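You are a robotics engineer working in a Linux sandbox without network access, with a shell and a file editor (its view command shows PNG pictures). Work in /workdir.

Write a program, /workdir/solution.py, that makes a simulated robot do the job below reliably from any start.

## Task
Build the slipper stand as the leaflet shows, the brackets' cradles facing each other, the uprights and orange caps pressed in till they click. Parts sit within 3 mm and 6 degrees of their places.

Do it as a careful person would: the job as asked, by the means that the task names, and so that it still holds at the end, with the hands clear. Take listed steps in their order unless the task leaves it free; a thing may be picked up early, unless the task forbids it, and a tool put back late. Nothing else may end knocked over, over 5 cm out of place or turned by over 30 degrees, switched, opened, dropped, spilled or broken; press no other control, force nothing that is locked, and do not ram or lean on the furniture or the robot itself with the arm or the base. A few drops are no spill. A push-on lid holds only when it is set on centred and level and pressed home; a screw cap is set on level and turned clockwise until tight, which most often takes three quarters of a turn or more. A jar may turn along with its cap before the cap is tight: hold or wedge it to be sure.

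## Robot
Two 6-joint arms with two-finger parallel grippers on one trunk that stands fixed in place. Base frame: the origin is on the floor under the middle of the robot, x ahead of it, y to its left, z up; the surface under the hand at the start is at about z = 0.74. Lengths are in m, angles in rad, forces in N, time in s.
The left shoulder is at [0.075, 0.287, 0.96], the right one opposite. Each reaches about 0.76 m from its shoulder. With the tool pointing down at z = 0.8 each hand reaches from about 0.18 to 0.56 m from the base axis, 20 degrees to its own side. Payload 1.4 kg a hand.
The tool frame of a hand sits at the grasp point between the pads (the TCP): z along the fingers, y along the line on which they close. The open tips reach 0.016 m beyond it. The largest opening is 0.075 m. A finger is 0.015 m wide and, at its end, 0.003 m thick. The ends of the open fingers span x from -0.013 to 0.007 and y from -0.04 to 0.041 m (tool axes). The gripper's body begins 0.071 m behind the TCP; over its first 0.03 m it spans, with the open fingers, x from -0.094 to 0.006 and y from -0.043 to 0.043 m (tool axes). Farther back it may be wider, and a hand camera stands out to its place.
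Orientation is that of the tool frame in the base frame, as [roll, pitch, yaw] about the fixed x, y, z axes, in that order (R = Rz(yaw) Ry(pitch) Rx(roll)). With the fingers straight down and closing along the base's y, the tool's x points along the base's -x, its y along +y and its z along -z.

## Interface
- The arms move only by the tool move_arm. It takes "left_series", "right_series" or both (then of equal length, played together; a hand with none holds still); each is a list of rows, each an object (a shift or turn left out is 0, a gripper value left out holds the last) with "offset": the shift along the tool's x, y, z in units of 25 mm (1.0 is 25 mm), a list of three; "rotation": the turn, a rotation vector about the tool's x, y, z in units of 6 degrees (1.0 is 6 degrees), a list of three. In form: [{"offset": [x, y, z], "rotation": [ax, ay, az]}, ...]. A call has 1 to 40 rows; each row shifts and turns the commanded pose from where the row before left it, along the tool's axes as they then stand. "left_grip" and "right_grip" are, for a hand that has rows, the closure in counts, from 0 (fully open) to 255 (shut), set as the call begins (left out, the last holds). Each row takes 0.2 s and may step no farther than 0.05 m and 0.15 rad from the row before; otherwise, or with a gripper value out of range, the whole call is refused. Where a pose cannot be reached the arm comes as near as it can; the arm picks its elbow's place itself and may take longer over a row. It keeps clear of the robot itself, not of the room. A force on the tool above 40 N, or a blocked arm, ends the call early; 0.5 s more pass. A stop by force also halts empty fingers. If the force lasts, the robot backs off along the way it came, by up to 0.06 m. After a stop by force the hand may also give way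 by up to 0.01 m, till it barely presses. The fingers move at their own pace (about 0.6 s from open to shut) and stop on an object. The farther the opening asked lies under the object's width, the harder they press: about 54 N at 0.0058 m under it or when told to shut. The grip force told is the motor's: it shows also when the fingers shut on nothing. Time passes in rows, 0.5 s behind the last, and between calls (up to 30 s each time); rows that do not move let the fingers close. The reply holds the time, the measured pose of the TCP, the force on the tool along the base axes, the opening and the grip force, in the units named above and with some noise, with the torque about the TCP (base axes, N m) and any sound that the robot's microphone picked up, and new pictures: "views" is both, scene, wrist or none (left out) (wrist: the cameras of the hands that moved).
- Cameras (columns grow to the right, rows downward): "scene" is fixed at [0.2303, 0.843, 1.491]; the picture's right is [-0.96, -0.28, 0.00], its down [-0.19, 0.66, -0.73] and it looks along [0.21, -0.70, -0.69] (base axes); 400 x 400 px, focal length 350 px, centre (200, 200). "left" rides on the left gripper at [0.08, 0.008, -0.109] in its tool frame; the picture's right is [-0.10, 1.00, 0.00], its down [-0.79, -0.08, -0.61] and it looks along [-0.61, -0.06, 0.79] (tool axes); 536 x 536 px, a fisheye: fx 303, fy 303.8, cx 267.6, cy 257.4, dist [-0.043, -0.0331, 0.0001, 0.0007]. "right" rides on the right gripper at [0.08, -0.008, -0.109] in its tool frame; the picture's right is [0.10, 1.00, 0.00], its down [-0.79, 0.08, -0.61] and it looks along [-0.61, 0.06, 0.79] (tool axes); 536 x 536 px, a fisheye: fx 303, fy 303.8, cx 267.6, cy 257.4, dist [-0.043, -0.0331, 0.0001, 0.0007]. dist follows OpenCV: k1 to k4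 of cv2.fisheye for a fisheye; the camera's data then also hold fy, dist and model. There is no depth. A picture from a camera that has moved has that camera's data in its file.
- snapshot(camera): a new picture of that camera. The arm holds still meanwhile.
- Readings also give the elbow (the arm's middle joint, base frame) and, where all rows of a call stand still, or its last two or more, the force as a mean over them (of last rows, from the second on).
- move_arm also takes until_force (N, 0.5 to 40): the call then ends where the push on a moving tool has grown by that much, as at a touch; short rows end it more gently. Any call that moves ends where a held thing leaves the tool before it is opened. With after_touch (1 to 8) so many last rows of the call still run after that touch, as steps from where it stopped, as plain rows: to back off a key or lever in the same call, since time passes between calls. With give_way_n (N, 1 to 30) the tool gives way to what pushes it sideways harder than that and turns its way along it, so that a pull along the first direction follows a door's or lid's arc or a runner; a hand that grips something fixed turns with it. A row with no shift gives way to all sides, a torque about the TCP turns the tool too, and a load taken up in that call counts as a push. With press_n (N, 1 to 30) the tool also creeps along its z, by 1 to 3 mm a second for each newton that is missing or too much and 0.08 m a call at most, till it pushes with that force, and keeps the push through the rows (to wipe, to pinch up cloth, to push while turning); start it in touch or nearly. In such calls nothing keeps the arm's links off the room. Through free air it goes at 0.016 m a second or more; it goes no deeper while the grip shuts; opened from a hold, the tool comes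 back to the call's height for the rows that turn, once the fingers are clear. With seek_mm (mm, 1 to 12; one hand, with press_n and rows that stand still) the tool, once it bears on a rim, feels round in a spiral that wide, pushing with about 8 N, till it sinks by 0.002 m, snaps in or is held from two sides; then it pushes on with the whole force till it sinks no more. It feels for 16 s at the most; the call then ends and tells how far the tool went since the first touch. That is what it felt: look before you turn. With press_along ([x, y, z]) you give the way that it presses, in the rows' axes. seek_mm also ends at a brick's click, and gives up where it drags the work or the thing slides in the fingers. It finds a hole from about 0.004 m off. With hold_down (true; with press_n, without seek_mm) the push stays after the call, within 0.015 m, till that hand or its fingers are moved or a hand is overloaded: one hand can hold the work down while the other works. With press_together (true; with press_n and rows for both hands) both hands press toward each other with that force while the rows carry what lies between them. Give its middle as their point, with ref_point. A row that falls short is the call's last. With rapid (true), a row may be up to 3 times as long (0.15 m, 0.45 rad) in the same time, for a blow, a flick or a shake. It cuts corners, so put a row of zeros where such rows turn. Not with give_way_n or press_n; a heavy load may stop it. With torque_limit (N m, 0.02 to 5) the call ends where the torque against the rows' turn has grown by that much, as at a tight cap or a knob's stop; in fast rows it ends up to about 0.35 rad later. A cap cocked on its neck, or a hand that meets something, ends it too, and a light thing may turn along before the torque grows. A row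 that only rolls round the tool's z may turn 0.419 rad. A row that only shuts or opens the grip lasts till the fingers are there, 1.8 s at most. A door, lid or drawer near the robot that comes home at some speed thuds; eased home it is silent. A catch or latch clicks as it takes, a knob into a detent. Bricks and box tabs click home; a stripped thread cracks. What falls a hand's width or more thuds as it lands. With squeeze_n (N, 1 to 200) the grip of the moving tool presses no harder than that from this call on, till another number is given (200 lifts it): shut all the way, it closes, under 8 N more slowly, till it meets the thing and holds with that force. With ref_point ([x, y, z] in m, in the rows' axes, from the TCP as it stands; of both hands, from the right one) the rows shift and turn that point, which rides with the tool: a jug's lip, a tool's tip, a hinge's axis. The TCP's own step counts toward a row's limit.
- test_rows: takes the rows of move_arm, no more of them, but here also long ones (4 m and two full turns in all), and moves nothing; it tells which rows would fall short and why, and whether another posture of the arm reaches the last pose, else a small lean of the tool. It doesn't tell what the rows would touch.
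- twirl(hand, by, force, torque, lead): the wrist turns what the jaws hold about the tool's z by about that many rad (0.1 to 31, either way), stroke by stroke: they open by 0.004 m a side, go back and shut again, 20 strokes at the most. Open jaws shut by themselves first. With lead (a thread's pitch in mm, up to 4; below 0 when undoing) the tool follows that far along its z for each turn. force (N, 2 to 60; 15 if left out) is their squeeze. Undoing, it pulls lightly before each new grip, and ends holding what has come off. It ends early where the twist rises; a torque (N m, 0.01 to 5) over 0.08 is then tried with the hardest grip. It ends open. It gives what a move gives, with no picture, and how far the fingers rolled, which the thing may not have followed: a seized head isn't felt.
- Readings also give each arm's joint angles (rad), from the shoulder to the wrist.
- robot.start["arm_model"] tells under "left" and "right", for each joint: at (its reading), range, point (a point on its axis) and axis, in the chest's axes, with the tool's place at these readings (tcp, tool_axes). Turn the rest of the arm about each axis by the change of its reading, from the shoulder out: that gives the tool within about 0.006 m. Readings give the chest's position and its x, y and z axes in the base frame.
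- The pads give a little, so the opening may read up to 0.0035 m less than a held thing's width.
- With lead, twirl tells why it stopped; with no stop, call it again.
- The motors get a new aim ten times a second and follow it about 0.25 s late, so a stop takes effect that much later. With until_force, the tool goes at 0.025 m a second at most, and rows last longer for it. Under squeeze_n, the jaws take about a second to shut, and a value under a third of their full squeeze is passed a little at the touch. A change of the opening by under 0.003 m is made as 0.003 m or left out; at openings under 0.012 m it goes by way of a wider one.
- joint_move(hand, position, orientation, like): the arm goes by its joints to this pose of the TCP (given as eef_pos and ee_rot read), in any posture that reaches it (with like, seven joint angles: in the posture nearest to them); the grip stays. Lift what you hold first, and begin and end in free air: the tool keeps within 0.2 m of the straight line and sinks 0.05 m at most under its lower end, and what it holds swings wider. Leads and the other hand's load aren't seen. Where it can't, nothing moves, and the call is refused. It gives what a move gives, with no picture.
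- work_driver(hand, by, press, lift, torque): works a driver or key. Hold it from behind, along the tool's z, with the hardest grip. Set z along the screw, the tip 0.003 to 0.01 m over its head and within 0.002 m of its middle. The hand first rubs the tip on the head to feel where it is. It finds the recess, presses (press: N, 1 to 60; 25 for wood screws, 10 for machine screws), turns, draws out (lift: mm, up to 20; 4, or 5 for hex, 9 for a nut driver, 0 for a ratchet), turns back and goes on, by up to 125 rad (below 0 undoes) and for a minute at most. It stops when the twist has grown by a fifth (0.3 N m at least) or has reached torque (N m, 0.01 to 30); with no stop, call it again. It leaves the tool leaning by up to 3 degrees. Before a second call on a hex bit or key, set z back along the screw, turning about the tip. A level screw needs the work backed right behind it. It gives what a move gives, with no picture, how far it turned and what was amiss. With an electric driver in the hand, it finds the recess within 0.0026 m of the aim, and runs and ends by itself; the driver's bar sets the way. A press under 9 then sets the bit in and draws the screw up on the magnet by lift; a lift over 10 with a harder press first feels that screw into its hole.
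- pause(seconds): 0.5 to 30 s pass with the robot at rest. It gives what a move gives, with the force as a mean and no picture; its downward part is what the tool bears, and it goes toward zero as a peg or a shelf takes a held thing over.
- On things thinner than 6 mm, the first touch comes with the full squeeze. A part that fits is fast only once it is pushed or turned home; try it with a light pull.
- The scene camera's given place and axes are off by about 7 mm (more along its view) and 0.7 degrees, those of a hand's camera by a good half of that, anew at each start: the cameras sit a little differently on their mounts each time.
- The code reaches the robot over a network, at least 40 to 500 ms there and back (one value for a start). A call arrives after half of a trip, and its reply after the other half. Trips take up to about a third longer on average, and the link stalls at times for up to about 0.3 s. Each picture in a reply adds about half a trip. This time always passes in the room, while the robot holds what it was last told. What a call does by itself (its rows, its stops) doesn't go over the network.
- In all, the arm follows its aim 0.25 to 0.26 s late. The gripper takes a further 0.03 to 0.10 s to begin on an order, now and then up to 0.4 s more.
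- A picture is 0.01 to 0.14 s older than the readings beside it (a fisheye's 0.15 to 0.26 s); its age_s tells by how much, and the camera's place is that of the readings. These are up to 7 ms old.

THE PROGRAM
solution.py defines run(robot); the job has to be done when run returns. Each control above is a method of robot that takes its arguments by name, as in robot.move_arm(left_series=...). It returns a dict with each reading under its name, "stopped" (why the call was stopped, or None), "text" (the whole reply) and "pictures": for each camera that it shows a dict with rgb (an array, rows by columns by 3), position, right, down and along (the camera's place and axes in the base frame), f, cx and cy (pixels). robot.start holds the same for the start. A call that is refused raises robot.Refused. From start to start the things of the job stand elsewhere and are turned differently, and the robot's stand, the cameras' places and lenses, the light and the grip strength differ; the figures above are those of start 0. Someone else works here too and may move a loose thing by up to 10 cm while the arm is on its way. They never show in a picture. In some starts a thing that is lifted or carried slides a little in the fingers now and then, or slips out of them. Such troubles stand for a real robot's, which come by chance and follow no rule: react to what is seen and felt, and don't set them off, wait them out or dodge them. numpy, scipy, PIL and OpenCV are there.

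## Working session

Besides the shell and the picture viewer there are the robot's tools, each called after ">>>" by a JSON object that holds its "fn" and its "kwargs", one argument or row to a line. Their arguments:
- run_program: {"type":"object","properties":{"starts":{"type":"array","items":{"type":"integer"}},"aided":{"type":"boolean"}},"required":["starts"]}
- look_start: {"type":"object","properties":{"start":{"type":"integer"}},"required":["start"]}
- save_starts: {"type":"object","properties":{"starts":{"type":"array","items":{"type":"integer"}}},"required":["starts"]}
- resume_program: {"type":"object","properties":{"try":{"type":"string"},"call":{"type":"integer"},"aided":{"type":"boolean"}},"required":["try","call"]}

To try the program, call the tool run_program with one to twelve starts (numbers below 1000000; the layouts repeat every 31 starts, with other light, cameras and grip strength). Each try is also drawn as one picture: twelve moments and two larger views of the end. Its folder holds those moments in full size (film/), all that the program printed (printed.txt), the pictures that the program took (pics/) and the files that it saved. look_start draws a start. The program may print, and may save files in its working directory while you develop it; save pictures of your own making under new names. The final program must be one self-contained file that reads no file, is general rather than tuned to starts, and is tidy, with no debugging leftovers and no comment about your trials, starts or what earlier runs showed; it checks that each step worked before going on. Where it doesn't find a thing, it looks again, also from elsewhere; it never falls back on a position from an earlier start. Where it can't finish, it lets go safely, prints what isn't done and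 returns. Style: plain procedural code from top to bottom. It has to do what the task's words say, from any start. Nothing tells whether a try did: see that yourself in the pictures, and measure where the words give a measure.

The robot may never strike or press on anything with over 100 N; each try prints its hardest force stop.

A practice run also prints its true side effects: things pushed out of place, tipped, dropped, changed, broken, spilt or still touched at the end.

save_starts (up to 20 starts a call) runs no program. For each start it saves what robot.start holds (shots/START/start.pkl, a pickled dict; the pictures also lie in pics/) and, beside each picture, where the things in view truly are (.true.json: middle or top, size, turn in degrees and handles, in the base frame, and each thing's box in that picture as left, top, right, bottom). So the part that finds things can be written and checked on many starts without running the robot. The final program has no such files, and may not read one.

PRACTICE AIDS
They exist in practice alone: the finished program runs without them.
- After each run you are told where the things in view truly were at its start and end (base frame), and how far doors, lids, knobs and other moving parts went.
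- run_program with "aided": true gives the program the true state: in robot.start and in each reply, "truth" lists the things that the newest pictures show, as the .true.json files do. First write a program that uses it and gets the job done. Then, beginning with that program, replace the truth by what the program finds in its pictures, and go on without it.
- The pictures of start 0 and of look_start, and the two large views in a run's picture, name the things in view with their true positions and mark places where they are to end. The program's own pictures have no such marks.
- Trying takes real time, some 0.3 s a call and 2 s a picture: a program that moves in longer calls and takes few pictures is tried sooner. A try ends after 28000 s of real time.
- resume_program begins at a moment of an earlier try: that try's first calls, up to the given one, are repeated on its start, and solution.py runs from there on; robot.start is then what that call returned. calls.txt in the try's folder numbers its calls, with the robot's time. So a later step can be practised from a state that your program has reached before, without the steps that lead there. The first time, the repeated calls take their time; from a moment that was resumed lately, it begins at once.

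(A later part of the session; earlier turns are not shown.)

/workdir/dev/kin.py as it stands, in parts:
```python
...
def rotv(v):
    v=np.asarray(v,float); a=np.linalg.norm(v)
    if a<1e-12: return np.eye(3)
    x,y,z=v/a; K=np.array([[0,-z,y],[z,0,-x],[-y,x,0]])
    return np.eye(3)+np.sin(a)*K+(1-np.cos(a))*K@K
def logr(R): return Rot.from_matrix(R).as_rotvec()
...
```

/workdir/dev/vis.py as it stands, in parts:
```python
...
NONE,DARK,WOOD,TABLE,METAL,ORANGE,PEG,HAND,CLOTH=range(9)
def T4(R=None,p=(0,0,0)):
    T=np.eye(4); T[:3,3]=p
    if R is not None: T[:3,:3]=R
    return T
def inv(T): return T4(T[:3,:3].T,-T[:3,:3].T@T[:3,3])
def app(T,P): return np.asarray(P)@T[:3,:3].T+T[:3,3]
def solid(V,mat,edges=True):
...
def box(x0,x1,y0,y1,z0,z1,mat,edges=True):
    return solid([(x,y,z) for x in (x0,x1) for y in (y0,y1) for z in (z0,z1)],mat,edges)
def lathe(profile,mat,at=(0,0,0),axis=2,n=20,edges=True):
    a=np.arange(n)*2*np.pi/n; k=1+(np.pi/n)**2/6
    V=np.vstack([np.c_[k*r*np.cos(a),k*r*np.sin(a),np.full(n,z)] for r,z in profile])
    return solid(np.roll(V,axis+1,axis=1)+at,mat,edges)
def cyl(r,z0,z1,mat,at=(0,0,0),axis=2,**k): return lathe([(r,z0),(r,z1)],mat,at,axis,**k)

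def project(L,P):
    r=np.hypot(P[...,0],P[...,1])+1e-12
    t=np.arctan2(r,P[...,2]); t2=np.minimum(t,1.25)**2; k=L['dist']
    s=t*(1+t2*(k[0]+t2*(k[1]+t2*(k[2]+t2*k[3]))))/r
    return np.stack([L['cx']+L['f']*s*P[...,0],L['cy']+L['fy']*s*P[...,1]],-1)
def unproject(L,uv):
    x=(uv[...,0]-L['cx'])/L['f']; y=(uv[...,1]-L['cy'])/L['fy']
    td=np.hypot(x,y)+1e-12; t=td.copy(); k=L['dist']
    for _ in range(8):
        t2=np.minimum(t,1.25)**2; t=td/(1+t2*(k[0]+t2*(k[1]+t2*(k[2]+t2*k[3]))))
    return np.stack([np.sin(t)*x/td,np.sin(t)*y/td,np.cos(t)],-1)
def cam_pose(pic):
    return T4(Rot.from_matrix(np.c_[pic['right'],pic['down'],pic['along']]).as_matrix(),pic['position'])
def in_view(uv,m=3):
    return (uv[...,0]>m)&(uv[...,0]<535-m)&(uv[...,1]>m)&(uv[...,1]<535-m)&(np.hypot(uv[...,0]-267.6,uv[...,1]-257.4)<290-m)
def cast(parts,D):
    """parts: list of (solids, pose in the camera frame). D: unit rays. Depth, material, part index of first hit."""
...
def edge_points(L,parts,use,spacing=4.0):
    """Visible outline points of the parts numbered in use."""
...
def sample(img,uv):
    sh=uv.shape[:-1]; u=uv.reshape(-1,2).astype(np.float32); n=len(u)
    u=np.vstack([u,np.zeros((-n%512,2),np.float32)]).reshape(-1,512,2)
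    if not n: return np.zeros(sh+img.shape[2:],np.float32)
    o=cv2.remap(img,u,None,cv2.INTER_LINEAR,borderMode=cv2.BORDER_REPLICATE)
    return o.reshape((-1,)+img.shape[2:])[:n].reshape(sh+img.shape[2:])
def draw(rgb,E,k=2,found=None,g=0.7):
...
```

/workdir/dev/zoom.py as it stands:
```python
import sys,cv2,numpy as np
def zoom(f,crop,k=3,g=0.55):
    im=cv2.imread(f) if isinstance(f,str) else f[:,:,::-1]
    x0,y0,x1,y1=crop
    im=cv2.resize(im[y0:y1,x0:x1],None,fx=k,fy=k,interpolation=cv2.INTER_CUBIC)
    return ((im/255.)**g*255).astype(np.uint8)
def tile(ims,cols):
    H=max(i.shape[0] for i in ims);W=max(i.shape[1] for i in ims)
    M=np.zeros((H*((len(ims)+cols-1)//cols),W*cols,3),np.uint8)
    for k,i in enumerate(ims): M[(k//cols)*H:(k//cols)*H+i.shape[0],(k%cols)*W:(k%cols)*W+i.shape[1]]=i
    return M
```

View /workdir/v/a.png

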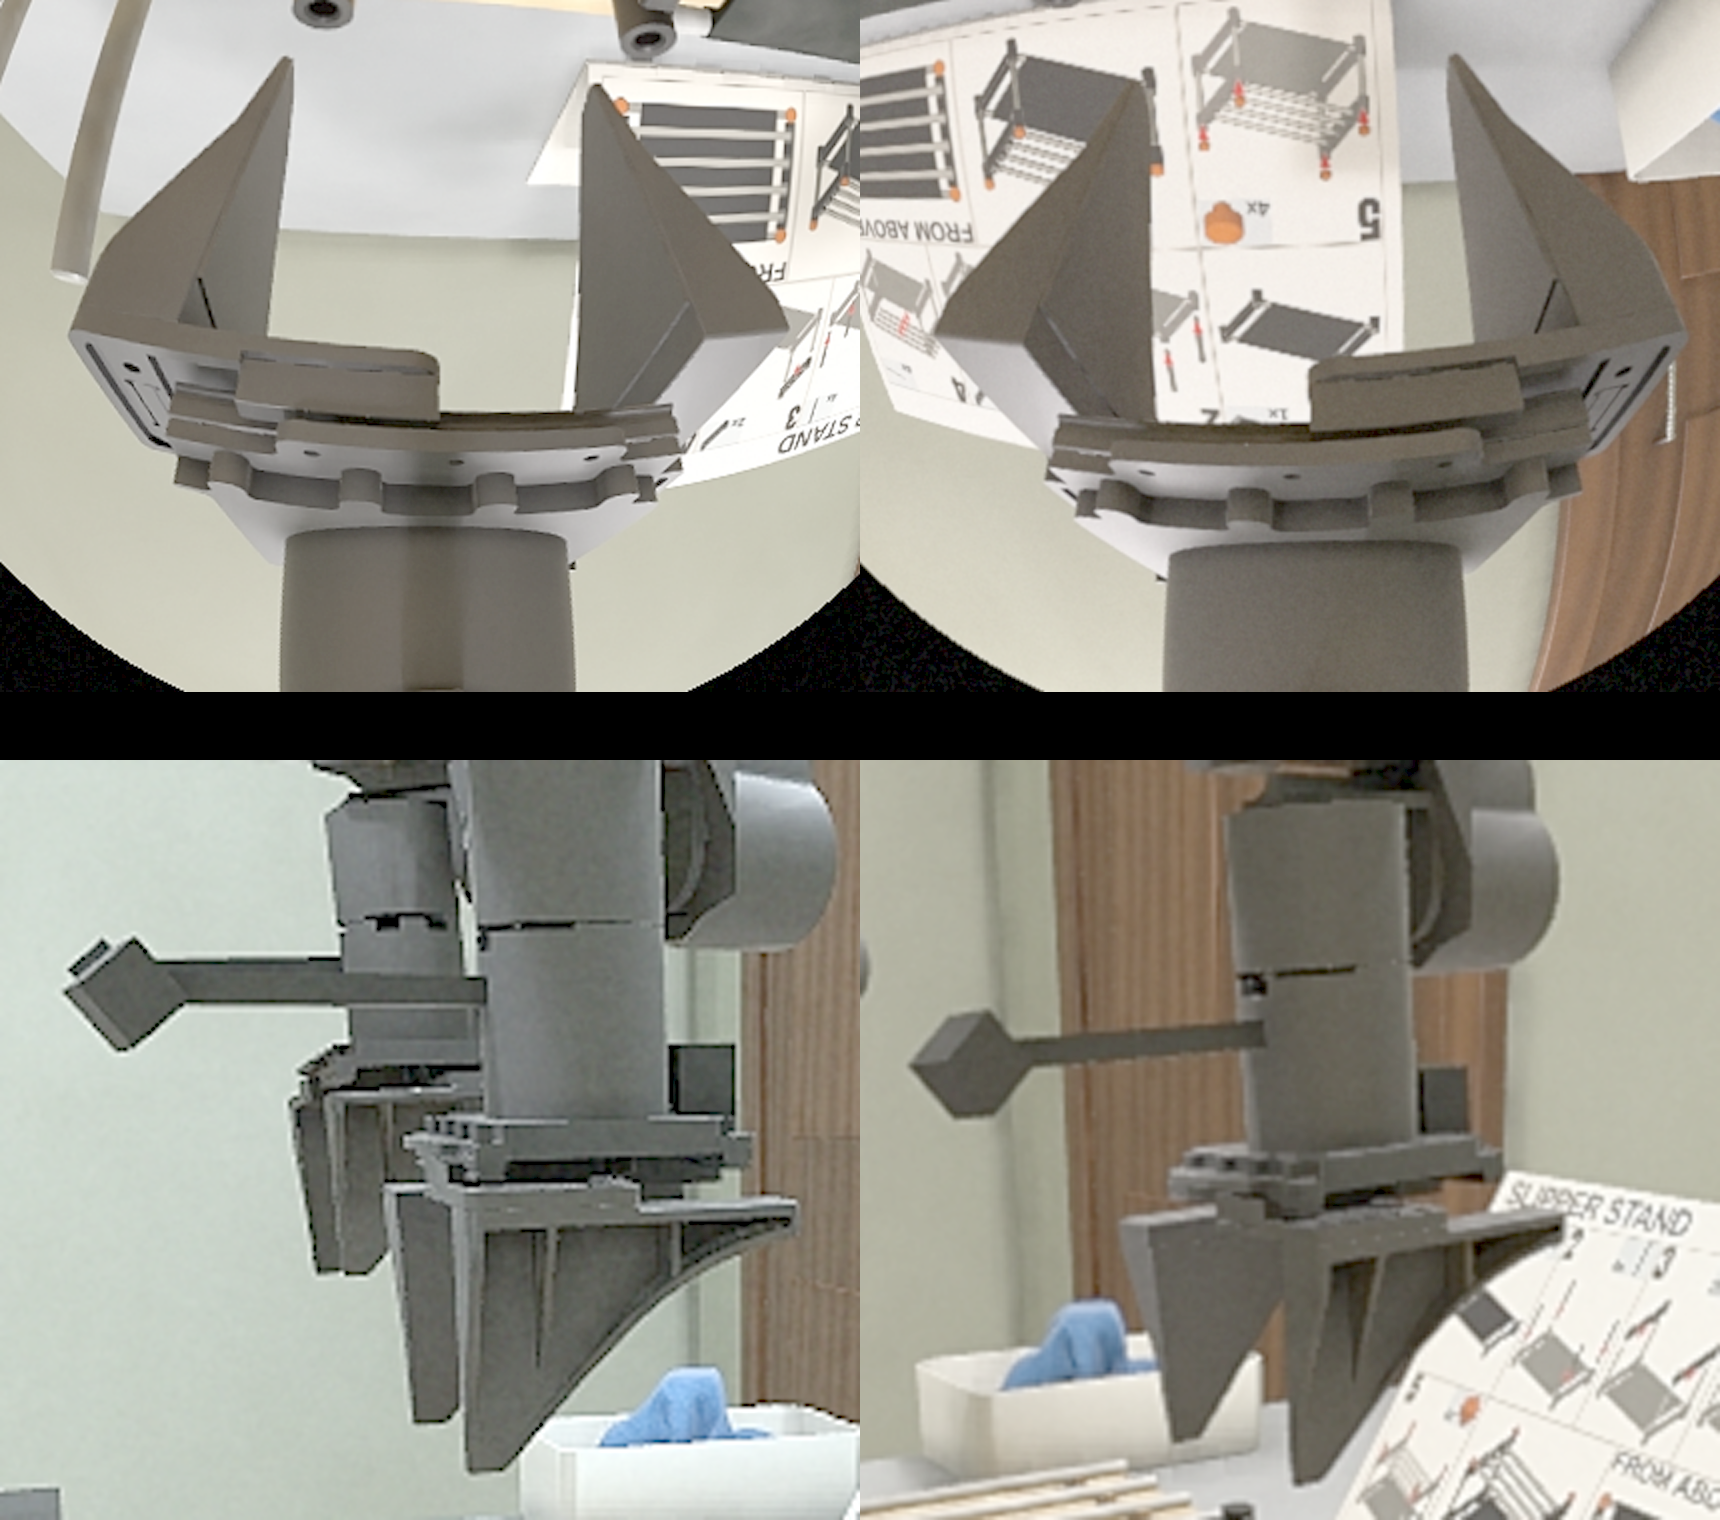

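```bash
cd /workdir/dev; cat > model.py <<'EOF'
from vis import *
G=dict(sx=0.0945,sy=0.15,sr=0.012,sh=0.046,rail_w=0.006,rail_z0=0.016,rail_z1=0.040,cl_x=0.101,cl_y=0.125,cl_z=0.025,bar_z=0.024,bar_r=0.0065,
  peg_r=0.0105,peg_h=0.016,cup_r=0.009,cup_h=0.012,cup_x=-0.125,cup_y=-0.225,
  br_r=0.012,br_h=0.04,br_s=0.0945,wall0=0.008,wall1=0.0115,wall_z1=0.038,wall_z0=0.0,bar_x=-0.0115,base_z=0.012,rib_z=0.036,rib_x=-0.0115,rib_in=0.0085,rib_t=0.003,pitch=0.042,rib_top=0.0095,rib_knee=0.026,
  rod_z=0.016,rod_y=0.221,rod_r=0.006,tube_r=0.0065,tx=0.035,ty=-0.345,
  cap_r=0.012,cap_z0=0.010,cap_z1=0.020,cap_top=0.024,cap_rt=0.006,stem_r=0.0055,
  f_tip=0.010,f_x1=0.006,f_x0=-0.006,f_t0=0.003,f_kz=-0.012,f_kt=0.008,f_bz=-0.058,f_bt=0.026,f_ez=-0.071,f_et=0.028,f_slope=0.75,f_xb=0.006,f_mz=0.0)
def board_solids(g):
    S=[box(-0.17,0.17,-0.44,0.44,-0.012,0,WOOD),box(-0.2,0.4,-0.48,0.5,-0.03,-0.012,TABLE,False)]
    for x in (0,0.08):
        for y in (0,-0.06): S.append(cyl(g['peg_r'],0,g['peg_h'],PEG,(g['tx']+x,g['ty']+y,0),n=12))
    for k in range(4): S.append(cyl(g['cup_r'],0,g['cup_h'],PEG,(g['cup_x'],g['cup_y']-0.06*k,0),n=12))
    return S
def bottom_solids(g):
    S=[cyl(g['sr'],0,g['sh'],DARK,(a*g['sx'],b*g['sy'],0)) for a in (-1,1) for b in (-1,1)]
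    S+=[box(-0.085,0.085,b*g['sy']-g['rail_w'],b*g['sy']+g['rail_w'],g['rail_z0'],g['rail_z1'],DARK) for b in (-1,1)]
    S+=[cyl(g['bar_r'],-0.139,0.139,METAL,(a*g['sx'],0,g['bar_z']),1,n=12) for a in (-1,1)]
    r=g['cl_x']-g['sx']; an=np.arange(12)*np.pi/6
    S.append(solid([(a*g['sx']+r*np.cos(t),b*g['cl_y'],g['cl_z']+r*np.sin(t)) for a in (-1,1) for b in (-1,1) for t in an],CLOTH))
    return S
def bracket_solids(g):
    """long along x, back wall at +y, cradles open to -y; origin at the underside's middle"""
    S=[cyl(g['br_r'],0,g['br_h'],DARK,(a*g['br_s'],0,0)) for a in (-1,1)]
    S.append(box(-0.086,0.086,g['wall0'],g['wall1'],g['wall_z0'],g['wall_z1'],DARK))
    S.append(box(-0.084,0.084,g['bar_x'],g['wall1'],g['wall_z0'],g['base_z'],DARK))
    for k in (-1.5,-0.5,0.5,1.5):
        for a in (-1,1):
            S.append(solid([(k*g['pitch']+a*(x+t),y,z) for x,z in ((g['rib_in'],g['base_z']),(g['rib_top'],g['rib_z'])) for t in (0,g['rib_t']) for y in (g['rib_x'],g['wall1'])],DARK))
    return S
def tube_solids(g): return [cyl(g['tube_r'],0,0.15,METAL,n=16)]
def rod_solids(g): return [cyl(g['rod_r'],-0.153,0.153,METAL,axis=0,n=16)]
def cap_solids(g): return [lathe([(g['cap_r'],g['cap_z0']),(g['cap_r'],g['cap_z1']),(g['cap_rt'],g['cap_top'])],ORANGE),cyl(g['stem_r'],0,g['cap_z0']+0.001,ORANGE,n=12)]
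def finger_solids(g,s):
    def ring(z,t,x1):
        x0=g['f_x0']-g['f_slope']*(g['f_tip']-z)
        return [(x1,0,z),(x1,s*t,z),(x0,0,z),(x0,s*min(t,0.006),z)]
    xk=g['f_x1']+(g['f_xb']-g['f_x1'])*0.3
    a=ring(g['f_tip'],g['f_t0'],g['f_x1']); b=ring(g['f_kz'],g['f_kt'],xk); c=ring(g['f_bz'],g['f_bt'],g['f_xb']); d=ring(g['f_ez'],g['f_et'],g['f_xb'])
    return [solid(a+b,HAND),solid(b+c+d,HAND)]
def palm_solids(g): return [box(-0.094,0.010,-0.052,0.052,-0.1,-0.066,HAND,False),box(-0.094,0.012,-0.06,0.06,-0.3,-0.08,HAND,False)]
def tool_pose(r,h): return T4(Rot.from_euler('xyz',r[h+'_ee_rot']).as_matrix(),r[h+'_eef_pos'])
EOF
cat > fit.py <<'EOF'
from model import *
def features(rgb):
    f=rgb.astype(np.float32); s=f.sum(2)
    return f,s/3,(f[...,0]-f[...,2])/(s+40),(f[...,0]-f[...,1])/(s+40)
def twist(x): return T4(rotv(x[3:]),x[:3])
GRID=np.stack(np.meshgrid(np.arange(4,536,7.),np.arange(4,400,7.)),-1).reshape(-1,2)
def coarse(pic,parts,span=8):
    f,lum,warm,red=features(pic['rgb'])
    uv=GRID[in_view(GRID,4)]; D=unproject(pic,uv); d,m,w=cast(parts,D)
    hand=np.zeros((536,536),np.uint8); iu=uv.astype(int); hand[iu[m==HAND,1],iu[m==HAND,0]]=1; hand[400:]=1
    hand=cv2.dilate(hand,np.ones((21,21),np.uint8))
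    yy,xx=np.mgrid[:536,:536]; ok=(hand==0)&in_view(np.stack([xx,yy],-1),4)
    ref=np.percentile(lum[ok],80)
    F=np.dstack([np.clip((0.55-lum/ref)/0.25,0,1),np.clip(warm/0.1,0,1)*np.clip((lum/ref-0.3)/0.25,0,1),np.ones_like(lum)]).astype(np.float32)*ok[...,None]
    d,m,w=cast([p for p in parts if p[0][0]['mat']!=HAND],D)
    keep=m!=NONE; D=D[keep]; m=m[keep]
    t=np.c_[(m==DARK)|(m==CLOTH),(m==WOOD)|(m==PEG)|(m==ORANGE)].astype(np.float32)
    best=np.zeros(3)
    for step,n,blur in ((2.0,span//2,4),(0.7,2,2)):
        B=cv2.GaussianBlur(F,(0,0),blur); a=np.radians(step)*np.arange(-n,n+1)
        C=best+np.stack(np.meshgrid(a,a,a),-1).reshape(-1,3)
        S=sample(B,project(pic,np.einsum('kij,nj->kni',Rot.from_rotvec(C).as_matrix(),D)))
        W=S[...,2:]; sw=W.sum(1)+1e-6; V=S[...,:2]/np.maximum(W,1e-3)
        dv=V-((V*W).sum(1)/sw)[:,None]; dt=t-((t*W).sum(1)/sw)[:,None]
        sc=((dv*dt*W).sum(1)/np.sqrt((dv*dv*W).sum(1)*(dt*dt*W).sum(1)+1e-6)).mean(1)
        best=C[sc.argmax()]
    return best,sc.max()
def find_edges(pic,E,reach):
    """For each outline point the offset (px, outward) of the best fitting edge and its quality."""
    f=pic.setdefault('f32',pic['rgb'].astype(np.float32))
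    s=np.arange(-reach-3,reach+3.01,0.5); t=np.c_[-E['n'][:,1],E['n'][:,0]]
    P=sample(f,E['uv'][:,None,None]+s[None,:,None,None]*E['n'][:,None,None]+np.array([-1.,0,1])[None,None,:,None]*t[:,None,None]).mean(2)
    g=np.linalg.norm(P[:,4:]+P[:,3:-1]-P[:,1:-3]-P[:,:-4],axis=2)[:,3:-3]/3
    a=P[:,:-10]; b=P[:,10:]; s=s[5:-5]
    sa=a.sum(2)+40; sb=b.sum(2)+40
    lum=np.log(sb/sa); warm=(b[...,0]-b[...,2])/sb-(a[...,0]-a[...,2])/sa; red=(b[...,0]-b[...,1])/sb-(a[...,0]-a[...,1])/sa
    i=E['inner'][:,None]; o=E['outer'][:,None]
    dk=lambda m:(m==DARK)|(m==HAND)|(m==CLOTH); wd=lambda m:(m==WOOD)|(m==PEG)
    q=np.select([i==ORANGE,o==ORANGE,dk(i)&dk(o),dk(i),dk(o),wd(i)&wd(o),wd(i),wd(o)],
                [-red/0.08,red/0.08,0*lum,lum/0.6,-lum/0.6,0.6*np.abs(lum)/0.4,-warm/0.06,warm/0.06],np.abs(lum)/0.4)
    q=np.clip(q,0,1)*np.minimum(1,g/(0.03*np.maximum(sa,sb)/3+2))
    peak=(g[:,1:-1]>=g[:,:-2])&(g[:,1:-1]>g[:,2:])
    rel=g[:,1:-1]/((g[:,1:-1]*(q[:,1:-1]>0.3)).max(1,keepdims=True)+1e-6)
    sc=q[:,1:-1]*peak*np.sqrt(np.minimum(rel,1))*np.exp(-0.5*(s[1:-1]/reach)**2)
    k=sc.argmax(1)+1; r=np.arange(len(k))
    den=g[r,k-1]-2*g[r,k]+g[r,k+1]
    off=s[k]+0.25*np.clip((g[r,k-1]-g[r,k+1])/np.minimum(den,-1e-6),-1,1)
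    return off,np.where(sc[r,k-1]>0.25,q[r,k],0)
def point_jac(L,Pc,n):
    """d(pixel along n)/d(point in the camera frame)"""
    u=project(L,Pc)
    return np.stack([((project(L,Pc+1e-5*e)-u)*n).sum(1)/1e-5 for e in np.eye(3)],1)
def refine(pic,parts,use,move,sig=(0.01,0.06),sched=(12,7,4,2.5,2.5),verbose=False):
    """moves the parts numbered in move rigidly (in the camera frame) so that the outlines of those in use fit"""
    X=np.eye(4); x=np.zeros(6); W0=np.repeat(sig,3)**-2.
    for reach in sched:
        cur=[(s,X@T if k in move else T) for k,(s,T) in enumerate(parts)]
        E=edge_points(pic,cur,use); off,q=find_edges(pic,E,reach)
        Pc=np.vstack([app(cur[k][1],E['P'][E['part']==k]) for k in use])
        J=point_jac(pic,Pc,E['n']); J=np.c_[J,np.cross(Pc,J)]
        dx=np.zeros(6)
        for c in (reach,reach/2,reach/3,reach/4,reach/4):
            w=q/(1+((off-J@dx)/c)**2)**2*0.25
            H=J.T@(w[:,None]*J)+np.diag(W0); dx=np.linalg.solve(H,J.T@(w*off)-W0*x)
        x=x+dx; X=twist(dx)@X
    res=off-J@dx
    return X,dict(E=E,off=off,q=q,res=res,H=H,good=((np.abs(res)<1)&(q>0)).mean(),n=len(q))
EOF
cat > t2.py <<'EOF'
import pickle,time
from fit import *
from zoom import tile
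np.set_printoptions(precision=2,suppress=True,linewidth=200)
LOG=pickle.load(open('../runs/005_start11/log.pkl','rb'))
B=T4(None,(0.47,0.16,0.752))
def world(g,moved):
    W=[(board_solids(g),B),(bottom_solids(g),B@T4(None,(0.03,0,0)))]
    W+=[(tube_solids(g),B@T4(None,(g['tx']+x,g['ty']+y,0))) for x in (0,0.08) for y in (0,-0.06)]
    W+=[(rod_solids(g),B@T4(None,(0,g['rod_y']+0.055*k,g['rod_z']))) for k in range(4)]
    W+=[(bracket_solids(g),T4(None,(0.451,-0.035,0.752) if moved else (0.505,-0.055,0.752))),(bracket_solids(g),T4(rotv([0,0,np.pi]),(0.505,-0.1145,0.752)))]
    W+=[(cap_solids(g),T4(None,p)) for p in ((0.356,-0.166,0.752),(0.345,-0.125,0.756),(0.457,-0.251,0.752),(0.381,-0.241,0.752))]
    return W
def hand(g,Tct,w): return [(finger_solids(g,s),Tct@T4(None,(0,s*w/2,0))) for s in (-1,1)]+[(palm_solids(g),Tct)]
if __name__=='__main__':
  ims=[];out=[];i=0
  for nm,r,_ in LOG:
    if not nm.startswith('snap'): 
        last=r; continue
    h=nm[5:]; pic=r['pictures'][h]; C=cam_pose(pic); Tt=tool_pose(last,h)
    W=world(G,i>=3); t=time.time()
    parts=[(s,inv(C)@T) for s,T in W]+hand(G,inv(C)@Tt,0.075)
    rv,sc=coarse(pic,parts); t1=time.time()
    X0=T4(rotv(rv)); n=len(W)
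    parts=[(s,X0@T if k<n else T) for k,(s,T) in enumerate(parts)]
    X,I=refine(pic,parts,list(range(n)),range(n))
    Ct=C@inv(X@X0); Ttrue=Ct@inv(C)@Tt
    print(i,h,'coarse',np.degrees(rv),'%.2f'%sc,'good %.2f n %d'%(I['good'],I['n']),'dp',(Ttrue[:3,3]-Tt[:3,3])*1000,'drot',np.degrees(logr(Ttrue[:3,:3]@Tt[:3,:3].T)),'%.2f %.2f'%(t1-t,time.time()-t1))
    E=I['E']; ims.append(draw(pic['rgb'],E,2)); out.append((h,pic,last,Ct,i>=3)); i+=1
  pickle.dump(out,open('loc11.pkl','wb'))
  cv2.imwrite('../v/a.png',tile([ims[k][:700,100:1000] for k in (1,9,12,21)],2))
EOF
python3 t2.py
```

```text
0 right coarse [ 0.  -0.7  0. ] 0.89 good 0.66 n 718 dp [-8.05 -0.88  2.  ] drot [ 0.82 -1.44  0.59] 0.48 0.08
1 right coarse [ 0.  -0.7  0. ] 0.89 good 0.65 n 888 dp [-5.03 -1.06  2.01] drot [ 0.88 -1.55  0.69] 0.43 0.09
2 right coarse [ 0.  -1.3  0.6] 0.84 good 0.59 n 834 dp [-6.79  1.08  0.92] drot [ 0.57 -1.84  0.92] 0.45 0.09
3 right coarse [ 0.  -0.7 -0.6] 0.76 good 0.55 n 645 dp [-7.67  1.15  0.82] drot [ 0.29 -1.93  1.02] 0.39 0.08
4 right coarse [ 0.  -1.3  1.3] 0.77 good 0.59 n 535 dp [-7.93  0.36  2.18] drot [ 0.36 -1.47  1.13] 0.35 0.07
5 right coarse [0.7 0.  0.7] 0.83 good 0.64 n 788 dp [-4.77 -2.25  0.4 ] drot [ 0.22 -1.61  0.98] 0.34 0.08
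6 right coarse [0.  0.  0.7] 0.86 good 0.61 n 634 dp [-1.64 -5.45  2.12] drot [ 0.27 -1.22  0.52] 0.30 0.08
7 right coarse [0.  0.  1.3] 0.81 good 0.73 n 606 dp [ 1.4  -5.42  2.03] drot [ 0.44 -1.41  0.56] 0.25 0.07
8 right coarse [ 0.  -0.6  0.6] 0.88 good 0.60 n 649 dp [-3.16 -4.1   0.68] drot [ 0.48 -0.84  1.4 ] 0.34 0.08
9 right coarse [-0.7 -0.7  1.4] 0.90 good 0.42 n 688 dp [-4.84  0.13 -3.42] drot [-1.31 -0.87  1.21] 0.44 0.08
10 right coarse [ 0.  -0.7  0. ] 0.90 good 0.69 n 648 dp [-6.71  0.47  2.16] drot [ 0.79 -1.47  0.91] 0.43 0.08
11 right coarse [-0.7 -0.7 -1.3] 0.83 good 0.64 n 687 dp [-9.09 -0.26  3.07] drot [ 0.81 -1.02  0.97] 0.45 0.08
12 right coarse [ 0.  -1.3  0.6] 0.79 good 0.61 n 703 dp [-9.1 -0.8  2.5] drot [ 0.58 -1.13  1.31] 0.38 0.08
13 right coarse [ 0.7 -0.7  0. ] 0.86 good 0.61 n 630 dp [-4.65  0.47  3.98] drot [-0.1  -1.22  0.53] 0.45 0.08
14 right coarse [ 0.7 -0.7 -0.6] 0.84 good 0.60 n 662 dp [-4.12  0.2   1.86] drot [ 0.51 -2.01  0.61] 0.31 0.08
15 left coarse [2.7 0.7 4.6] 0.84 good 0.58 n 1123 dp [-5.61 -6.18  5.62] drot [-3.69 -3.68  3.  ] 0.43 0.09
16 left coarse [ 4.  -0.7  4. ] 0.80 good 0.67 n 790 dp [-6.9  -1.85 11.22] drot [-4.16 -2.37  2.88] 0.30 0.08
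17 left coarse [5.4 0.  2.7] 0.81 good 0.54 n 812 dp [-8.7  -4.26 15.44] drot [-2.57 -1.12  2.71] 0.28 0.09
18 left coarse [6.  2.7 2.6] 0.69 good 0.66 n 881 dp [-12.06  -6.15  15.25] drot [-3.8  -0.78  1.22] 0.32 0.09
19 left coarse [4.7 0.  4. ] 0.80 good 0.60 n 806 dp [-7.23 -6.33 12.33] drot [-4.13 -2.27  2.01] 0.30 0.08
20 left coarse [2.7 0.  4. ] 0.87 good 0.62 n 1044 dp [-2.69 -5.42  4.56] drot [-2.85 -3.94  2.67] 0.46 0.09
21 left coarse [ 2.  -1.3  3.3] 0.89 good 0.59 n 804 dp [-2.15  0.69  4.6 ] drot [-1.75 -4.48  2.83] 0.46 0.08
22 left coarse [ 3.3 -0.7  2.7] 0.89 good 0.62 n 683 dp [-7.69  0.25  7.47] drot [-1.9  -3.1   2.84] 0.46 0.07
23 left coarse [ 2.6 -2.7  1.4] 0.86 good 0.66 n 772 dp [-1.65  6.75  5.  ] drot [-0.17 -4.26  2.93] 0.43 0.08
24 left coarse [ 2.6 -2.   0.7] 0.69 good 0.68 n 759 dp [-3.93  5.48  7.79] drot [-0.94 -3.51  2.43] 0.44 0.08
25 left coarse [ 3.3 -1.3  0.6] 0.82 good 0.72 n 556 dp [-0.49  4.17  7.03] drot [-1.51 -4.34  2.42] 0.37 0.07
26 left coarse [ 0.7 -2.7  0.7] 0.83 good 0.40 n 602 dp [3.06 2.84 3.27] drot [-1.18 -2.23  2.75] 0.48 0.08
27 left coarse [ 2.7 -1.3  3.3] 0.89 good 0.53 n 971 dp [-2.24  0.15  2.31] drot [-1.66 -4.59  2.72] 0.44 0.09
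```

View /workdir/v/a.png

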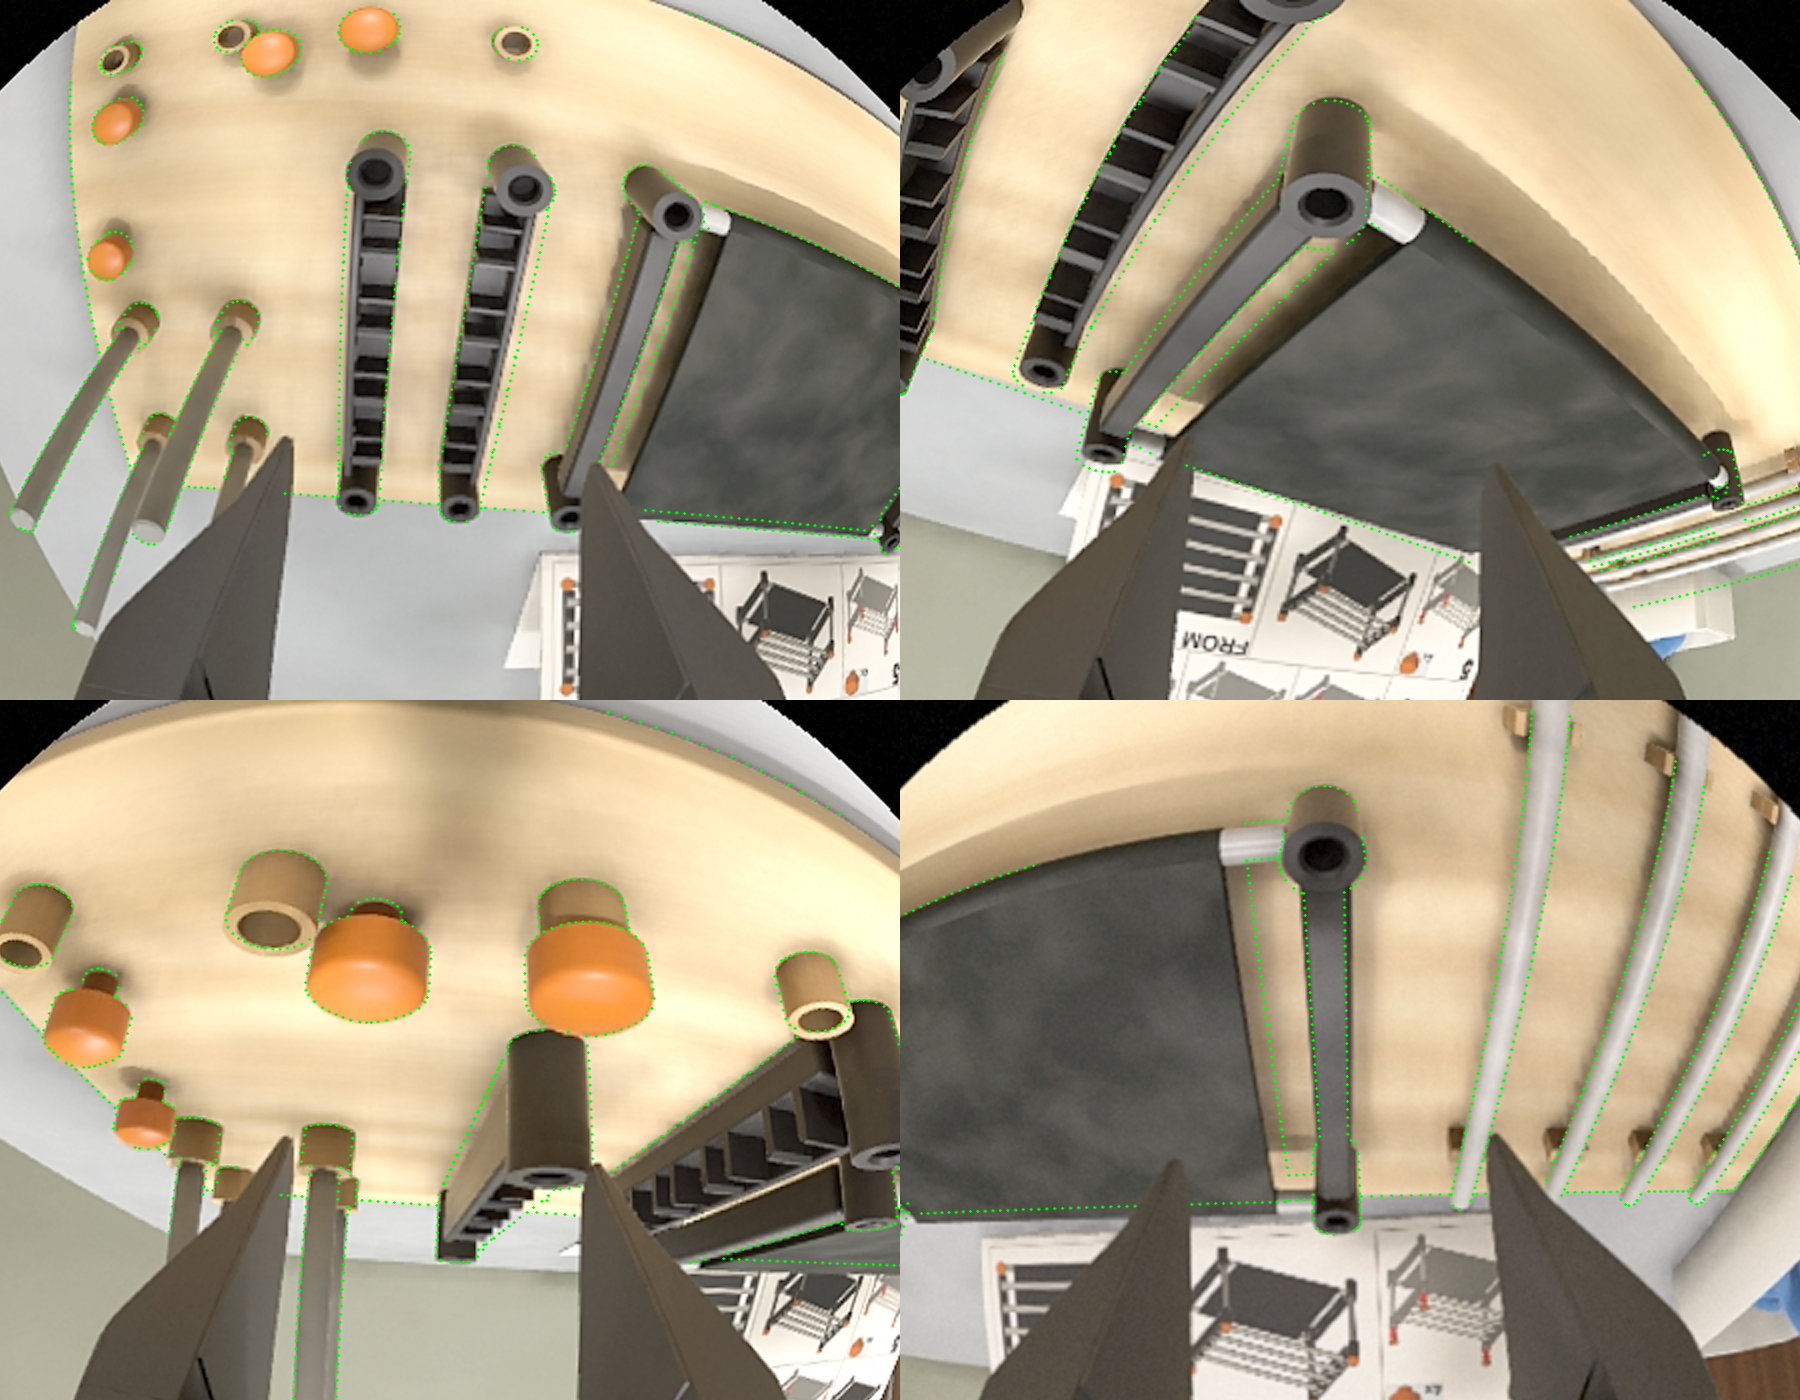

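```bash
cd /workdir/dev; cat > ba.py <<'EOF'
from fit import *
def bary(solids,sid,P):
    out=np.zeros((len(P),3))
    for k in np.unique(sid):
        i=np.flatnonzero(sid==k); s=solids[k]; A=s['V'][s['E'][:,0]]; B=s['V'][s['E'][:,1]]; d=B-A
        f=np.clip(((P[i,None]-A)*d).sum(2)/(d*d).sum(1),0,1)
        e=np.linalg.norm(A+f[...,None]*d-P[i,None],axis=2).argmin(1)
        out[i]=np.c_[s['E'][e,0],s['E'][e,1],f[np.arange(len(i)),e]]
    return out
def unbary(solids,sid,b):
    P=np.zeros((len(b),3))
    for k in np.unique(sid):
        i=sid==k; V=solids[k]['V']; P[i]=V[b[i,0].astype(int)]*(1-b[i,2:])+V[b[i,1].astype(int)]*b[i,2:]
    return P
def bundle(views,g,names,build,sched=(8,6,4,3,2.5,2,2),psig=0.003,csig=(0.02,0.1),lens=False):
    """views: dict(pic,C,key,extra parts in cam frame,use). build(g,key)-> parts in world"""
    g=dict(g); g0=dict(g); ng=len(names)
    for v in views: v.setdefault('x',np.zeros(6))
    for reach in sched:
        keys={v['key'] for v in views}
        W={k:build(g,k) for k in keys}; Wd={k:[build({**g,n:g[n]+1e-5},k) for n in names] for k in keys}
        data=[]
        for v in views:
            Ci=inv(v['C']); w=W[v['key']]; parts=[(s,Ci@T) for s,T in w]+v['extra']; use=v.get('use',list(range(len(w))))
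            E=edge_points(v['pic'],parts,use,3.0); off,q=find_edges(v['pic'],E,reach)
            Pc=np.zeros((len(q),3)); dP=np.zeros((ng,len(q),3))
            for k in use:
                i=E['part']==k
                if not i.any(): continue
                Pc[i]=app(parts[k][1],E['P'][i]); b=bary(w[k][0],E['solid'][i],E['P'][i])
                P0=app(parts[k][1],unbary(w[k][0],E['solid'][i],b))
                for j in range(ng):
                    s,T=Wd[v['key']][j][k]; dP[j,i]=(app(Ci@T,unbary(s,E['solid'][i],b))-P0)/1e-5
            J=point_jac(v['pic'],Pc,E['n'])
            Jg=(J[None]*dP).sum(2).T
            if lens:
                u=project(v['pic'],Pc); L=v['pic']; r=np.hypot(Pc[:,0],Pc[:,1]); t=np.arctan2(r,Pc[:,2])
                rad=((u-[L['cx'],L['cy']])*E['n']).sum(1)
                Jl=np.c_[rad,E['n'][:,0]/300,E['n'][:,1]/300,rad*t*t]
                z=np.zeros_like(Jl); Jg=np.c_[Jg,Jl,z] if v['h']=='left' else np.c_[Jg,z,Jl]
            dk=lambda m:((m==DARK)|(m==HAND)|(m==CLOTH))*1.0
            Jg=np.c_[Jg,dk(E['inner'])-dk(E['outer'])]
            data.append((np.c_[J,np.cross(Pc,J)],Jg,off,q)); v['E']=E
        N=Jg.shape[1]; dg=np.zeros(N); dx=np.zeros((len(views),6)); W0=np.repeat(csig,3)**-2.
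        pw=np.r_[np.full(ng,psig**-2),np.full(N-ng-1,0.02**-2),1.]
        for c in (reach,reach/2,reach/3,reach/3):
            S=np.diag(pw); b=pw*np.r_[[g0[n]-g[n] for n in names],np.zeros(N-ng)]; keep=[]
            for k,(Jx,Jg,off,q) in enumerate(data):
                w=q/(1+((off-Jx@dx[k]-Jg@dg)/c)**2)**2
                Hi=np.linalg.inv(Jx.T@(w[:,None]*Jx)+np.diag(W0)); Hxg=Jx.T@(w[:,None]*Jg); bx=Jx.T@(w*off)-W0*views[k]['x']
                S+=Jg.T@(w[:,None]*Jg)-Hxg.T@Hi@Hxg; b+=Jg.T@(w*off)-Hxg.T@Hi@bx; keep.append((Hi,Hxg,bx))
            dg=np.linalg.solve(S,b)
            for k,(Hi,Hxg,bx) in enumerate(keep): dx[k]=Hi@(bx-Hxg@dg)
        for j,n in enumerate(names): g[n]+=dg[j]
        for k,v in enumerate(views): v['C']=v['C']@inv(twist(dx[k])); v['x']=v['x']+dx[k]
        res=[np.abs(off-Jx@dx[k]-Jg@dg)+9*(q==0) for k,(Jx,Jg,off,q) in enumerate(data)]
        print(reach,'good %.3f'%np.mean(np.concatenate(res)<0.7),'med %.3f'%np.median(np.concatenate(res)),'extra',dg[ng:].round(4))
    sd=np.sqrt(np.diag(np.linalg.inv(S)))
    print(' '.join('%s=%.2f(%.2f)'%(n,g[n]*1000,sd[j]*1000) for j,n in enumerate(names)))
    print([round(np.mean(r<0.7),2) for r in res])
    return g
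EOF
cat > t3.py <<'EOF'
from ba import *
from t2 import *
out=pickle.load(open('loc11.pkl','rb'))
g=dict(G); g.update(cl_y=0.12,cl_x=0.102,rail_w=0.007,wall0=0.006,wall1=0.009,wall_z1=0.036,rib_z=0.034,b1x=0.505,b1y=-0.0555,b2x=0.505,b2y=-0.1145,b3x=0.451,b3y=-0.035,rod_x=0.0,bot_x=0.03,bot_y=0.)
def build(g,moved):
    W=world(g,moved)
    W[1]=(W[1][0],B@T4(None,(g['bot_x'],g['bot_y'],0)))
    W[10]=(W[10][0],T4(None,(g['b3x'],g['b3y'],0.752) if moved else (g['b1x'],g['b1y'],0.752)))
    W[11]=(W[11][0],T4(rotv([0,0,np.pi]),(g['b2x'],g['b2y'],0.752)))
    return W
views=[]
for h,pic,last,Ct,moved in out:
    C=cam_pose(pic); views.append(dict(h=h,pic=pic,C=Ct,key=moved,extra=hand(G,inv(C)@tool_pose(last,h),0.075),last=last))
views[9]['C']=cam_pose(views[9]['pic'])@inv(cam_pose(views[8]['pic']))@views[8]['C']
names=[n for n in g if not n.startswith('f_') and n not in('pitch',)]+['pitch']
g=bundle(views,g,names,build,lens=True)
pickle.dump((g,views),open('ba11.pkl','wb'))
ims=[draw(v['pic']['rgb'],v['E'],2) for v in views]
cv2.imwrite('../v/a.png',tile([ims[k][:560,100:1000] for k in (2,9,12,17,21,26)],2))
EOF
time python3 t3.py
```

```text
8 good 0.621 med 0.455 extra [ 0.    0.    0.   -0.    0.    0.    0.   -0.   -0.59]
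6 good 0.662 med 0.388 extra [ 0.    0.    0.   -0.    0.    0.    0.   -0.   -0.53]
4 good 0.704 med 0.328 extra [ 0.    0.    0.   -0.    0.    0.    0.   -0.   -0.47]
3 good 0.748 med 0.267 extra [ 0.    0.    0.   -0.    0.    0.    0.   -0.   -0.34]
2.5 good 0.764 med 0.245 extra [ 0.    0.    0.   -0.    0.    0.    0.   -0.   -0.28]
2 good 0.771 med 0.232 extra [ 0.    0.    0.   -0.    0.    0.    0.   -0.   -0.26]
2 good 0.773 med 0.230 extra [ 0.    0.    0.   -0.    0.    0.    0.   -0.   -0.26]
sx=95.65(0.07) sy=150.62(0.07) sr=11.49(0.06) sh=46.49(0.13) rail_w=7.76(0.06) rail_z0=21.64(0.14) rail_z1=38.50(0.15) cl_x=102.94(0.08) cl_y=120.08(0.09) cl_z=31.82(0.11) bar_z=31.73(0.13) bar_r=5.95(0.06) peg_r=11.73(0.06) peg_h=18.75(0.25) cup_r=8.80(0.06) cup_h=10.75(0.22) cup_x=-125.59(0.09) cup_y=-225.09(0.07) br_r=11.85(0.05) br_h=40.33(0.10) br_s=95.53(0.06) wall0=4.36(0.15) wall1=8.82(0.06) wall_z1=30.94(0.11) wall_z0=-0.27(0.12) bar_x=-12.29(0.08) base_z=14.95(0.22) rib_z=30.82(0.12) rib_x=-13.15(0.08) rib_in=6.47(0.12) rib_t=3.55(0.11) rib_top=6.98(0.09) rib_knee=26.00(3.00) rod_z=15.52(0.11) rod_y=222.37(0.16) rod_r=6.00(0.02) tube_r=6.39(0.02) tx=35.22(0.09) ty=-345.40(0.07) cap_r=11.76(0.05) cap_z0=9.97(0.11) cap_z1=20.34(0.13) cap_top=22.62(0.34) cap_rt=9.24(0.52) stem_r=4.62(0.13) b1x=505.39(0.20) b1y=-54.91(0.10) b2x=505.41(0.10) b2y=-115.28(0.07) b3x=450.84(0.08) b3y=-34.33(0.09) rod_x=0.00(3.00) bot_x=30.53(0.09) bot_y=1.19(0.10) pitch=42.21(0.05)
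[np.float64(0.78), np.float64(0.83), np.float64(0.79), np.float64(0.71), np.float64(0.85), np.float64(0.85), np.float64(0.77), np.float64(0.81), np.float64(0.68), np.float64(0.79), np.float64(0.84), np.float64(0.75), np.float64(0.72), np.float64(0.75), np.float64(0.75), np.float64(0.75), np.float64(0.89), np.float64(0.91), np.float64(0.85), np.float64(0.89), np.float64(0.79), np.float64(0.73), np.float64(0.68), np.float64(0.69), np.float64(0.72), np.float64(0.77), np.float64(0.61), np.float64(0.66)]
real	0m23.986s
user	0m24.529s
sys	0m0.646s
```

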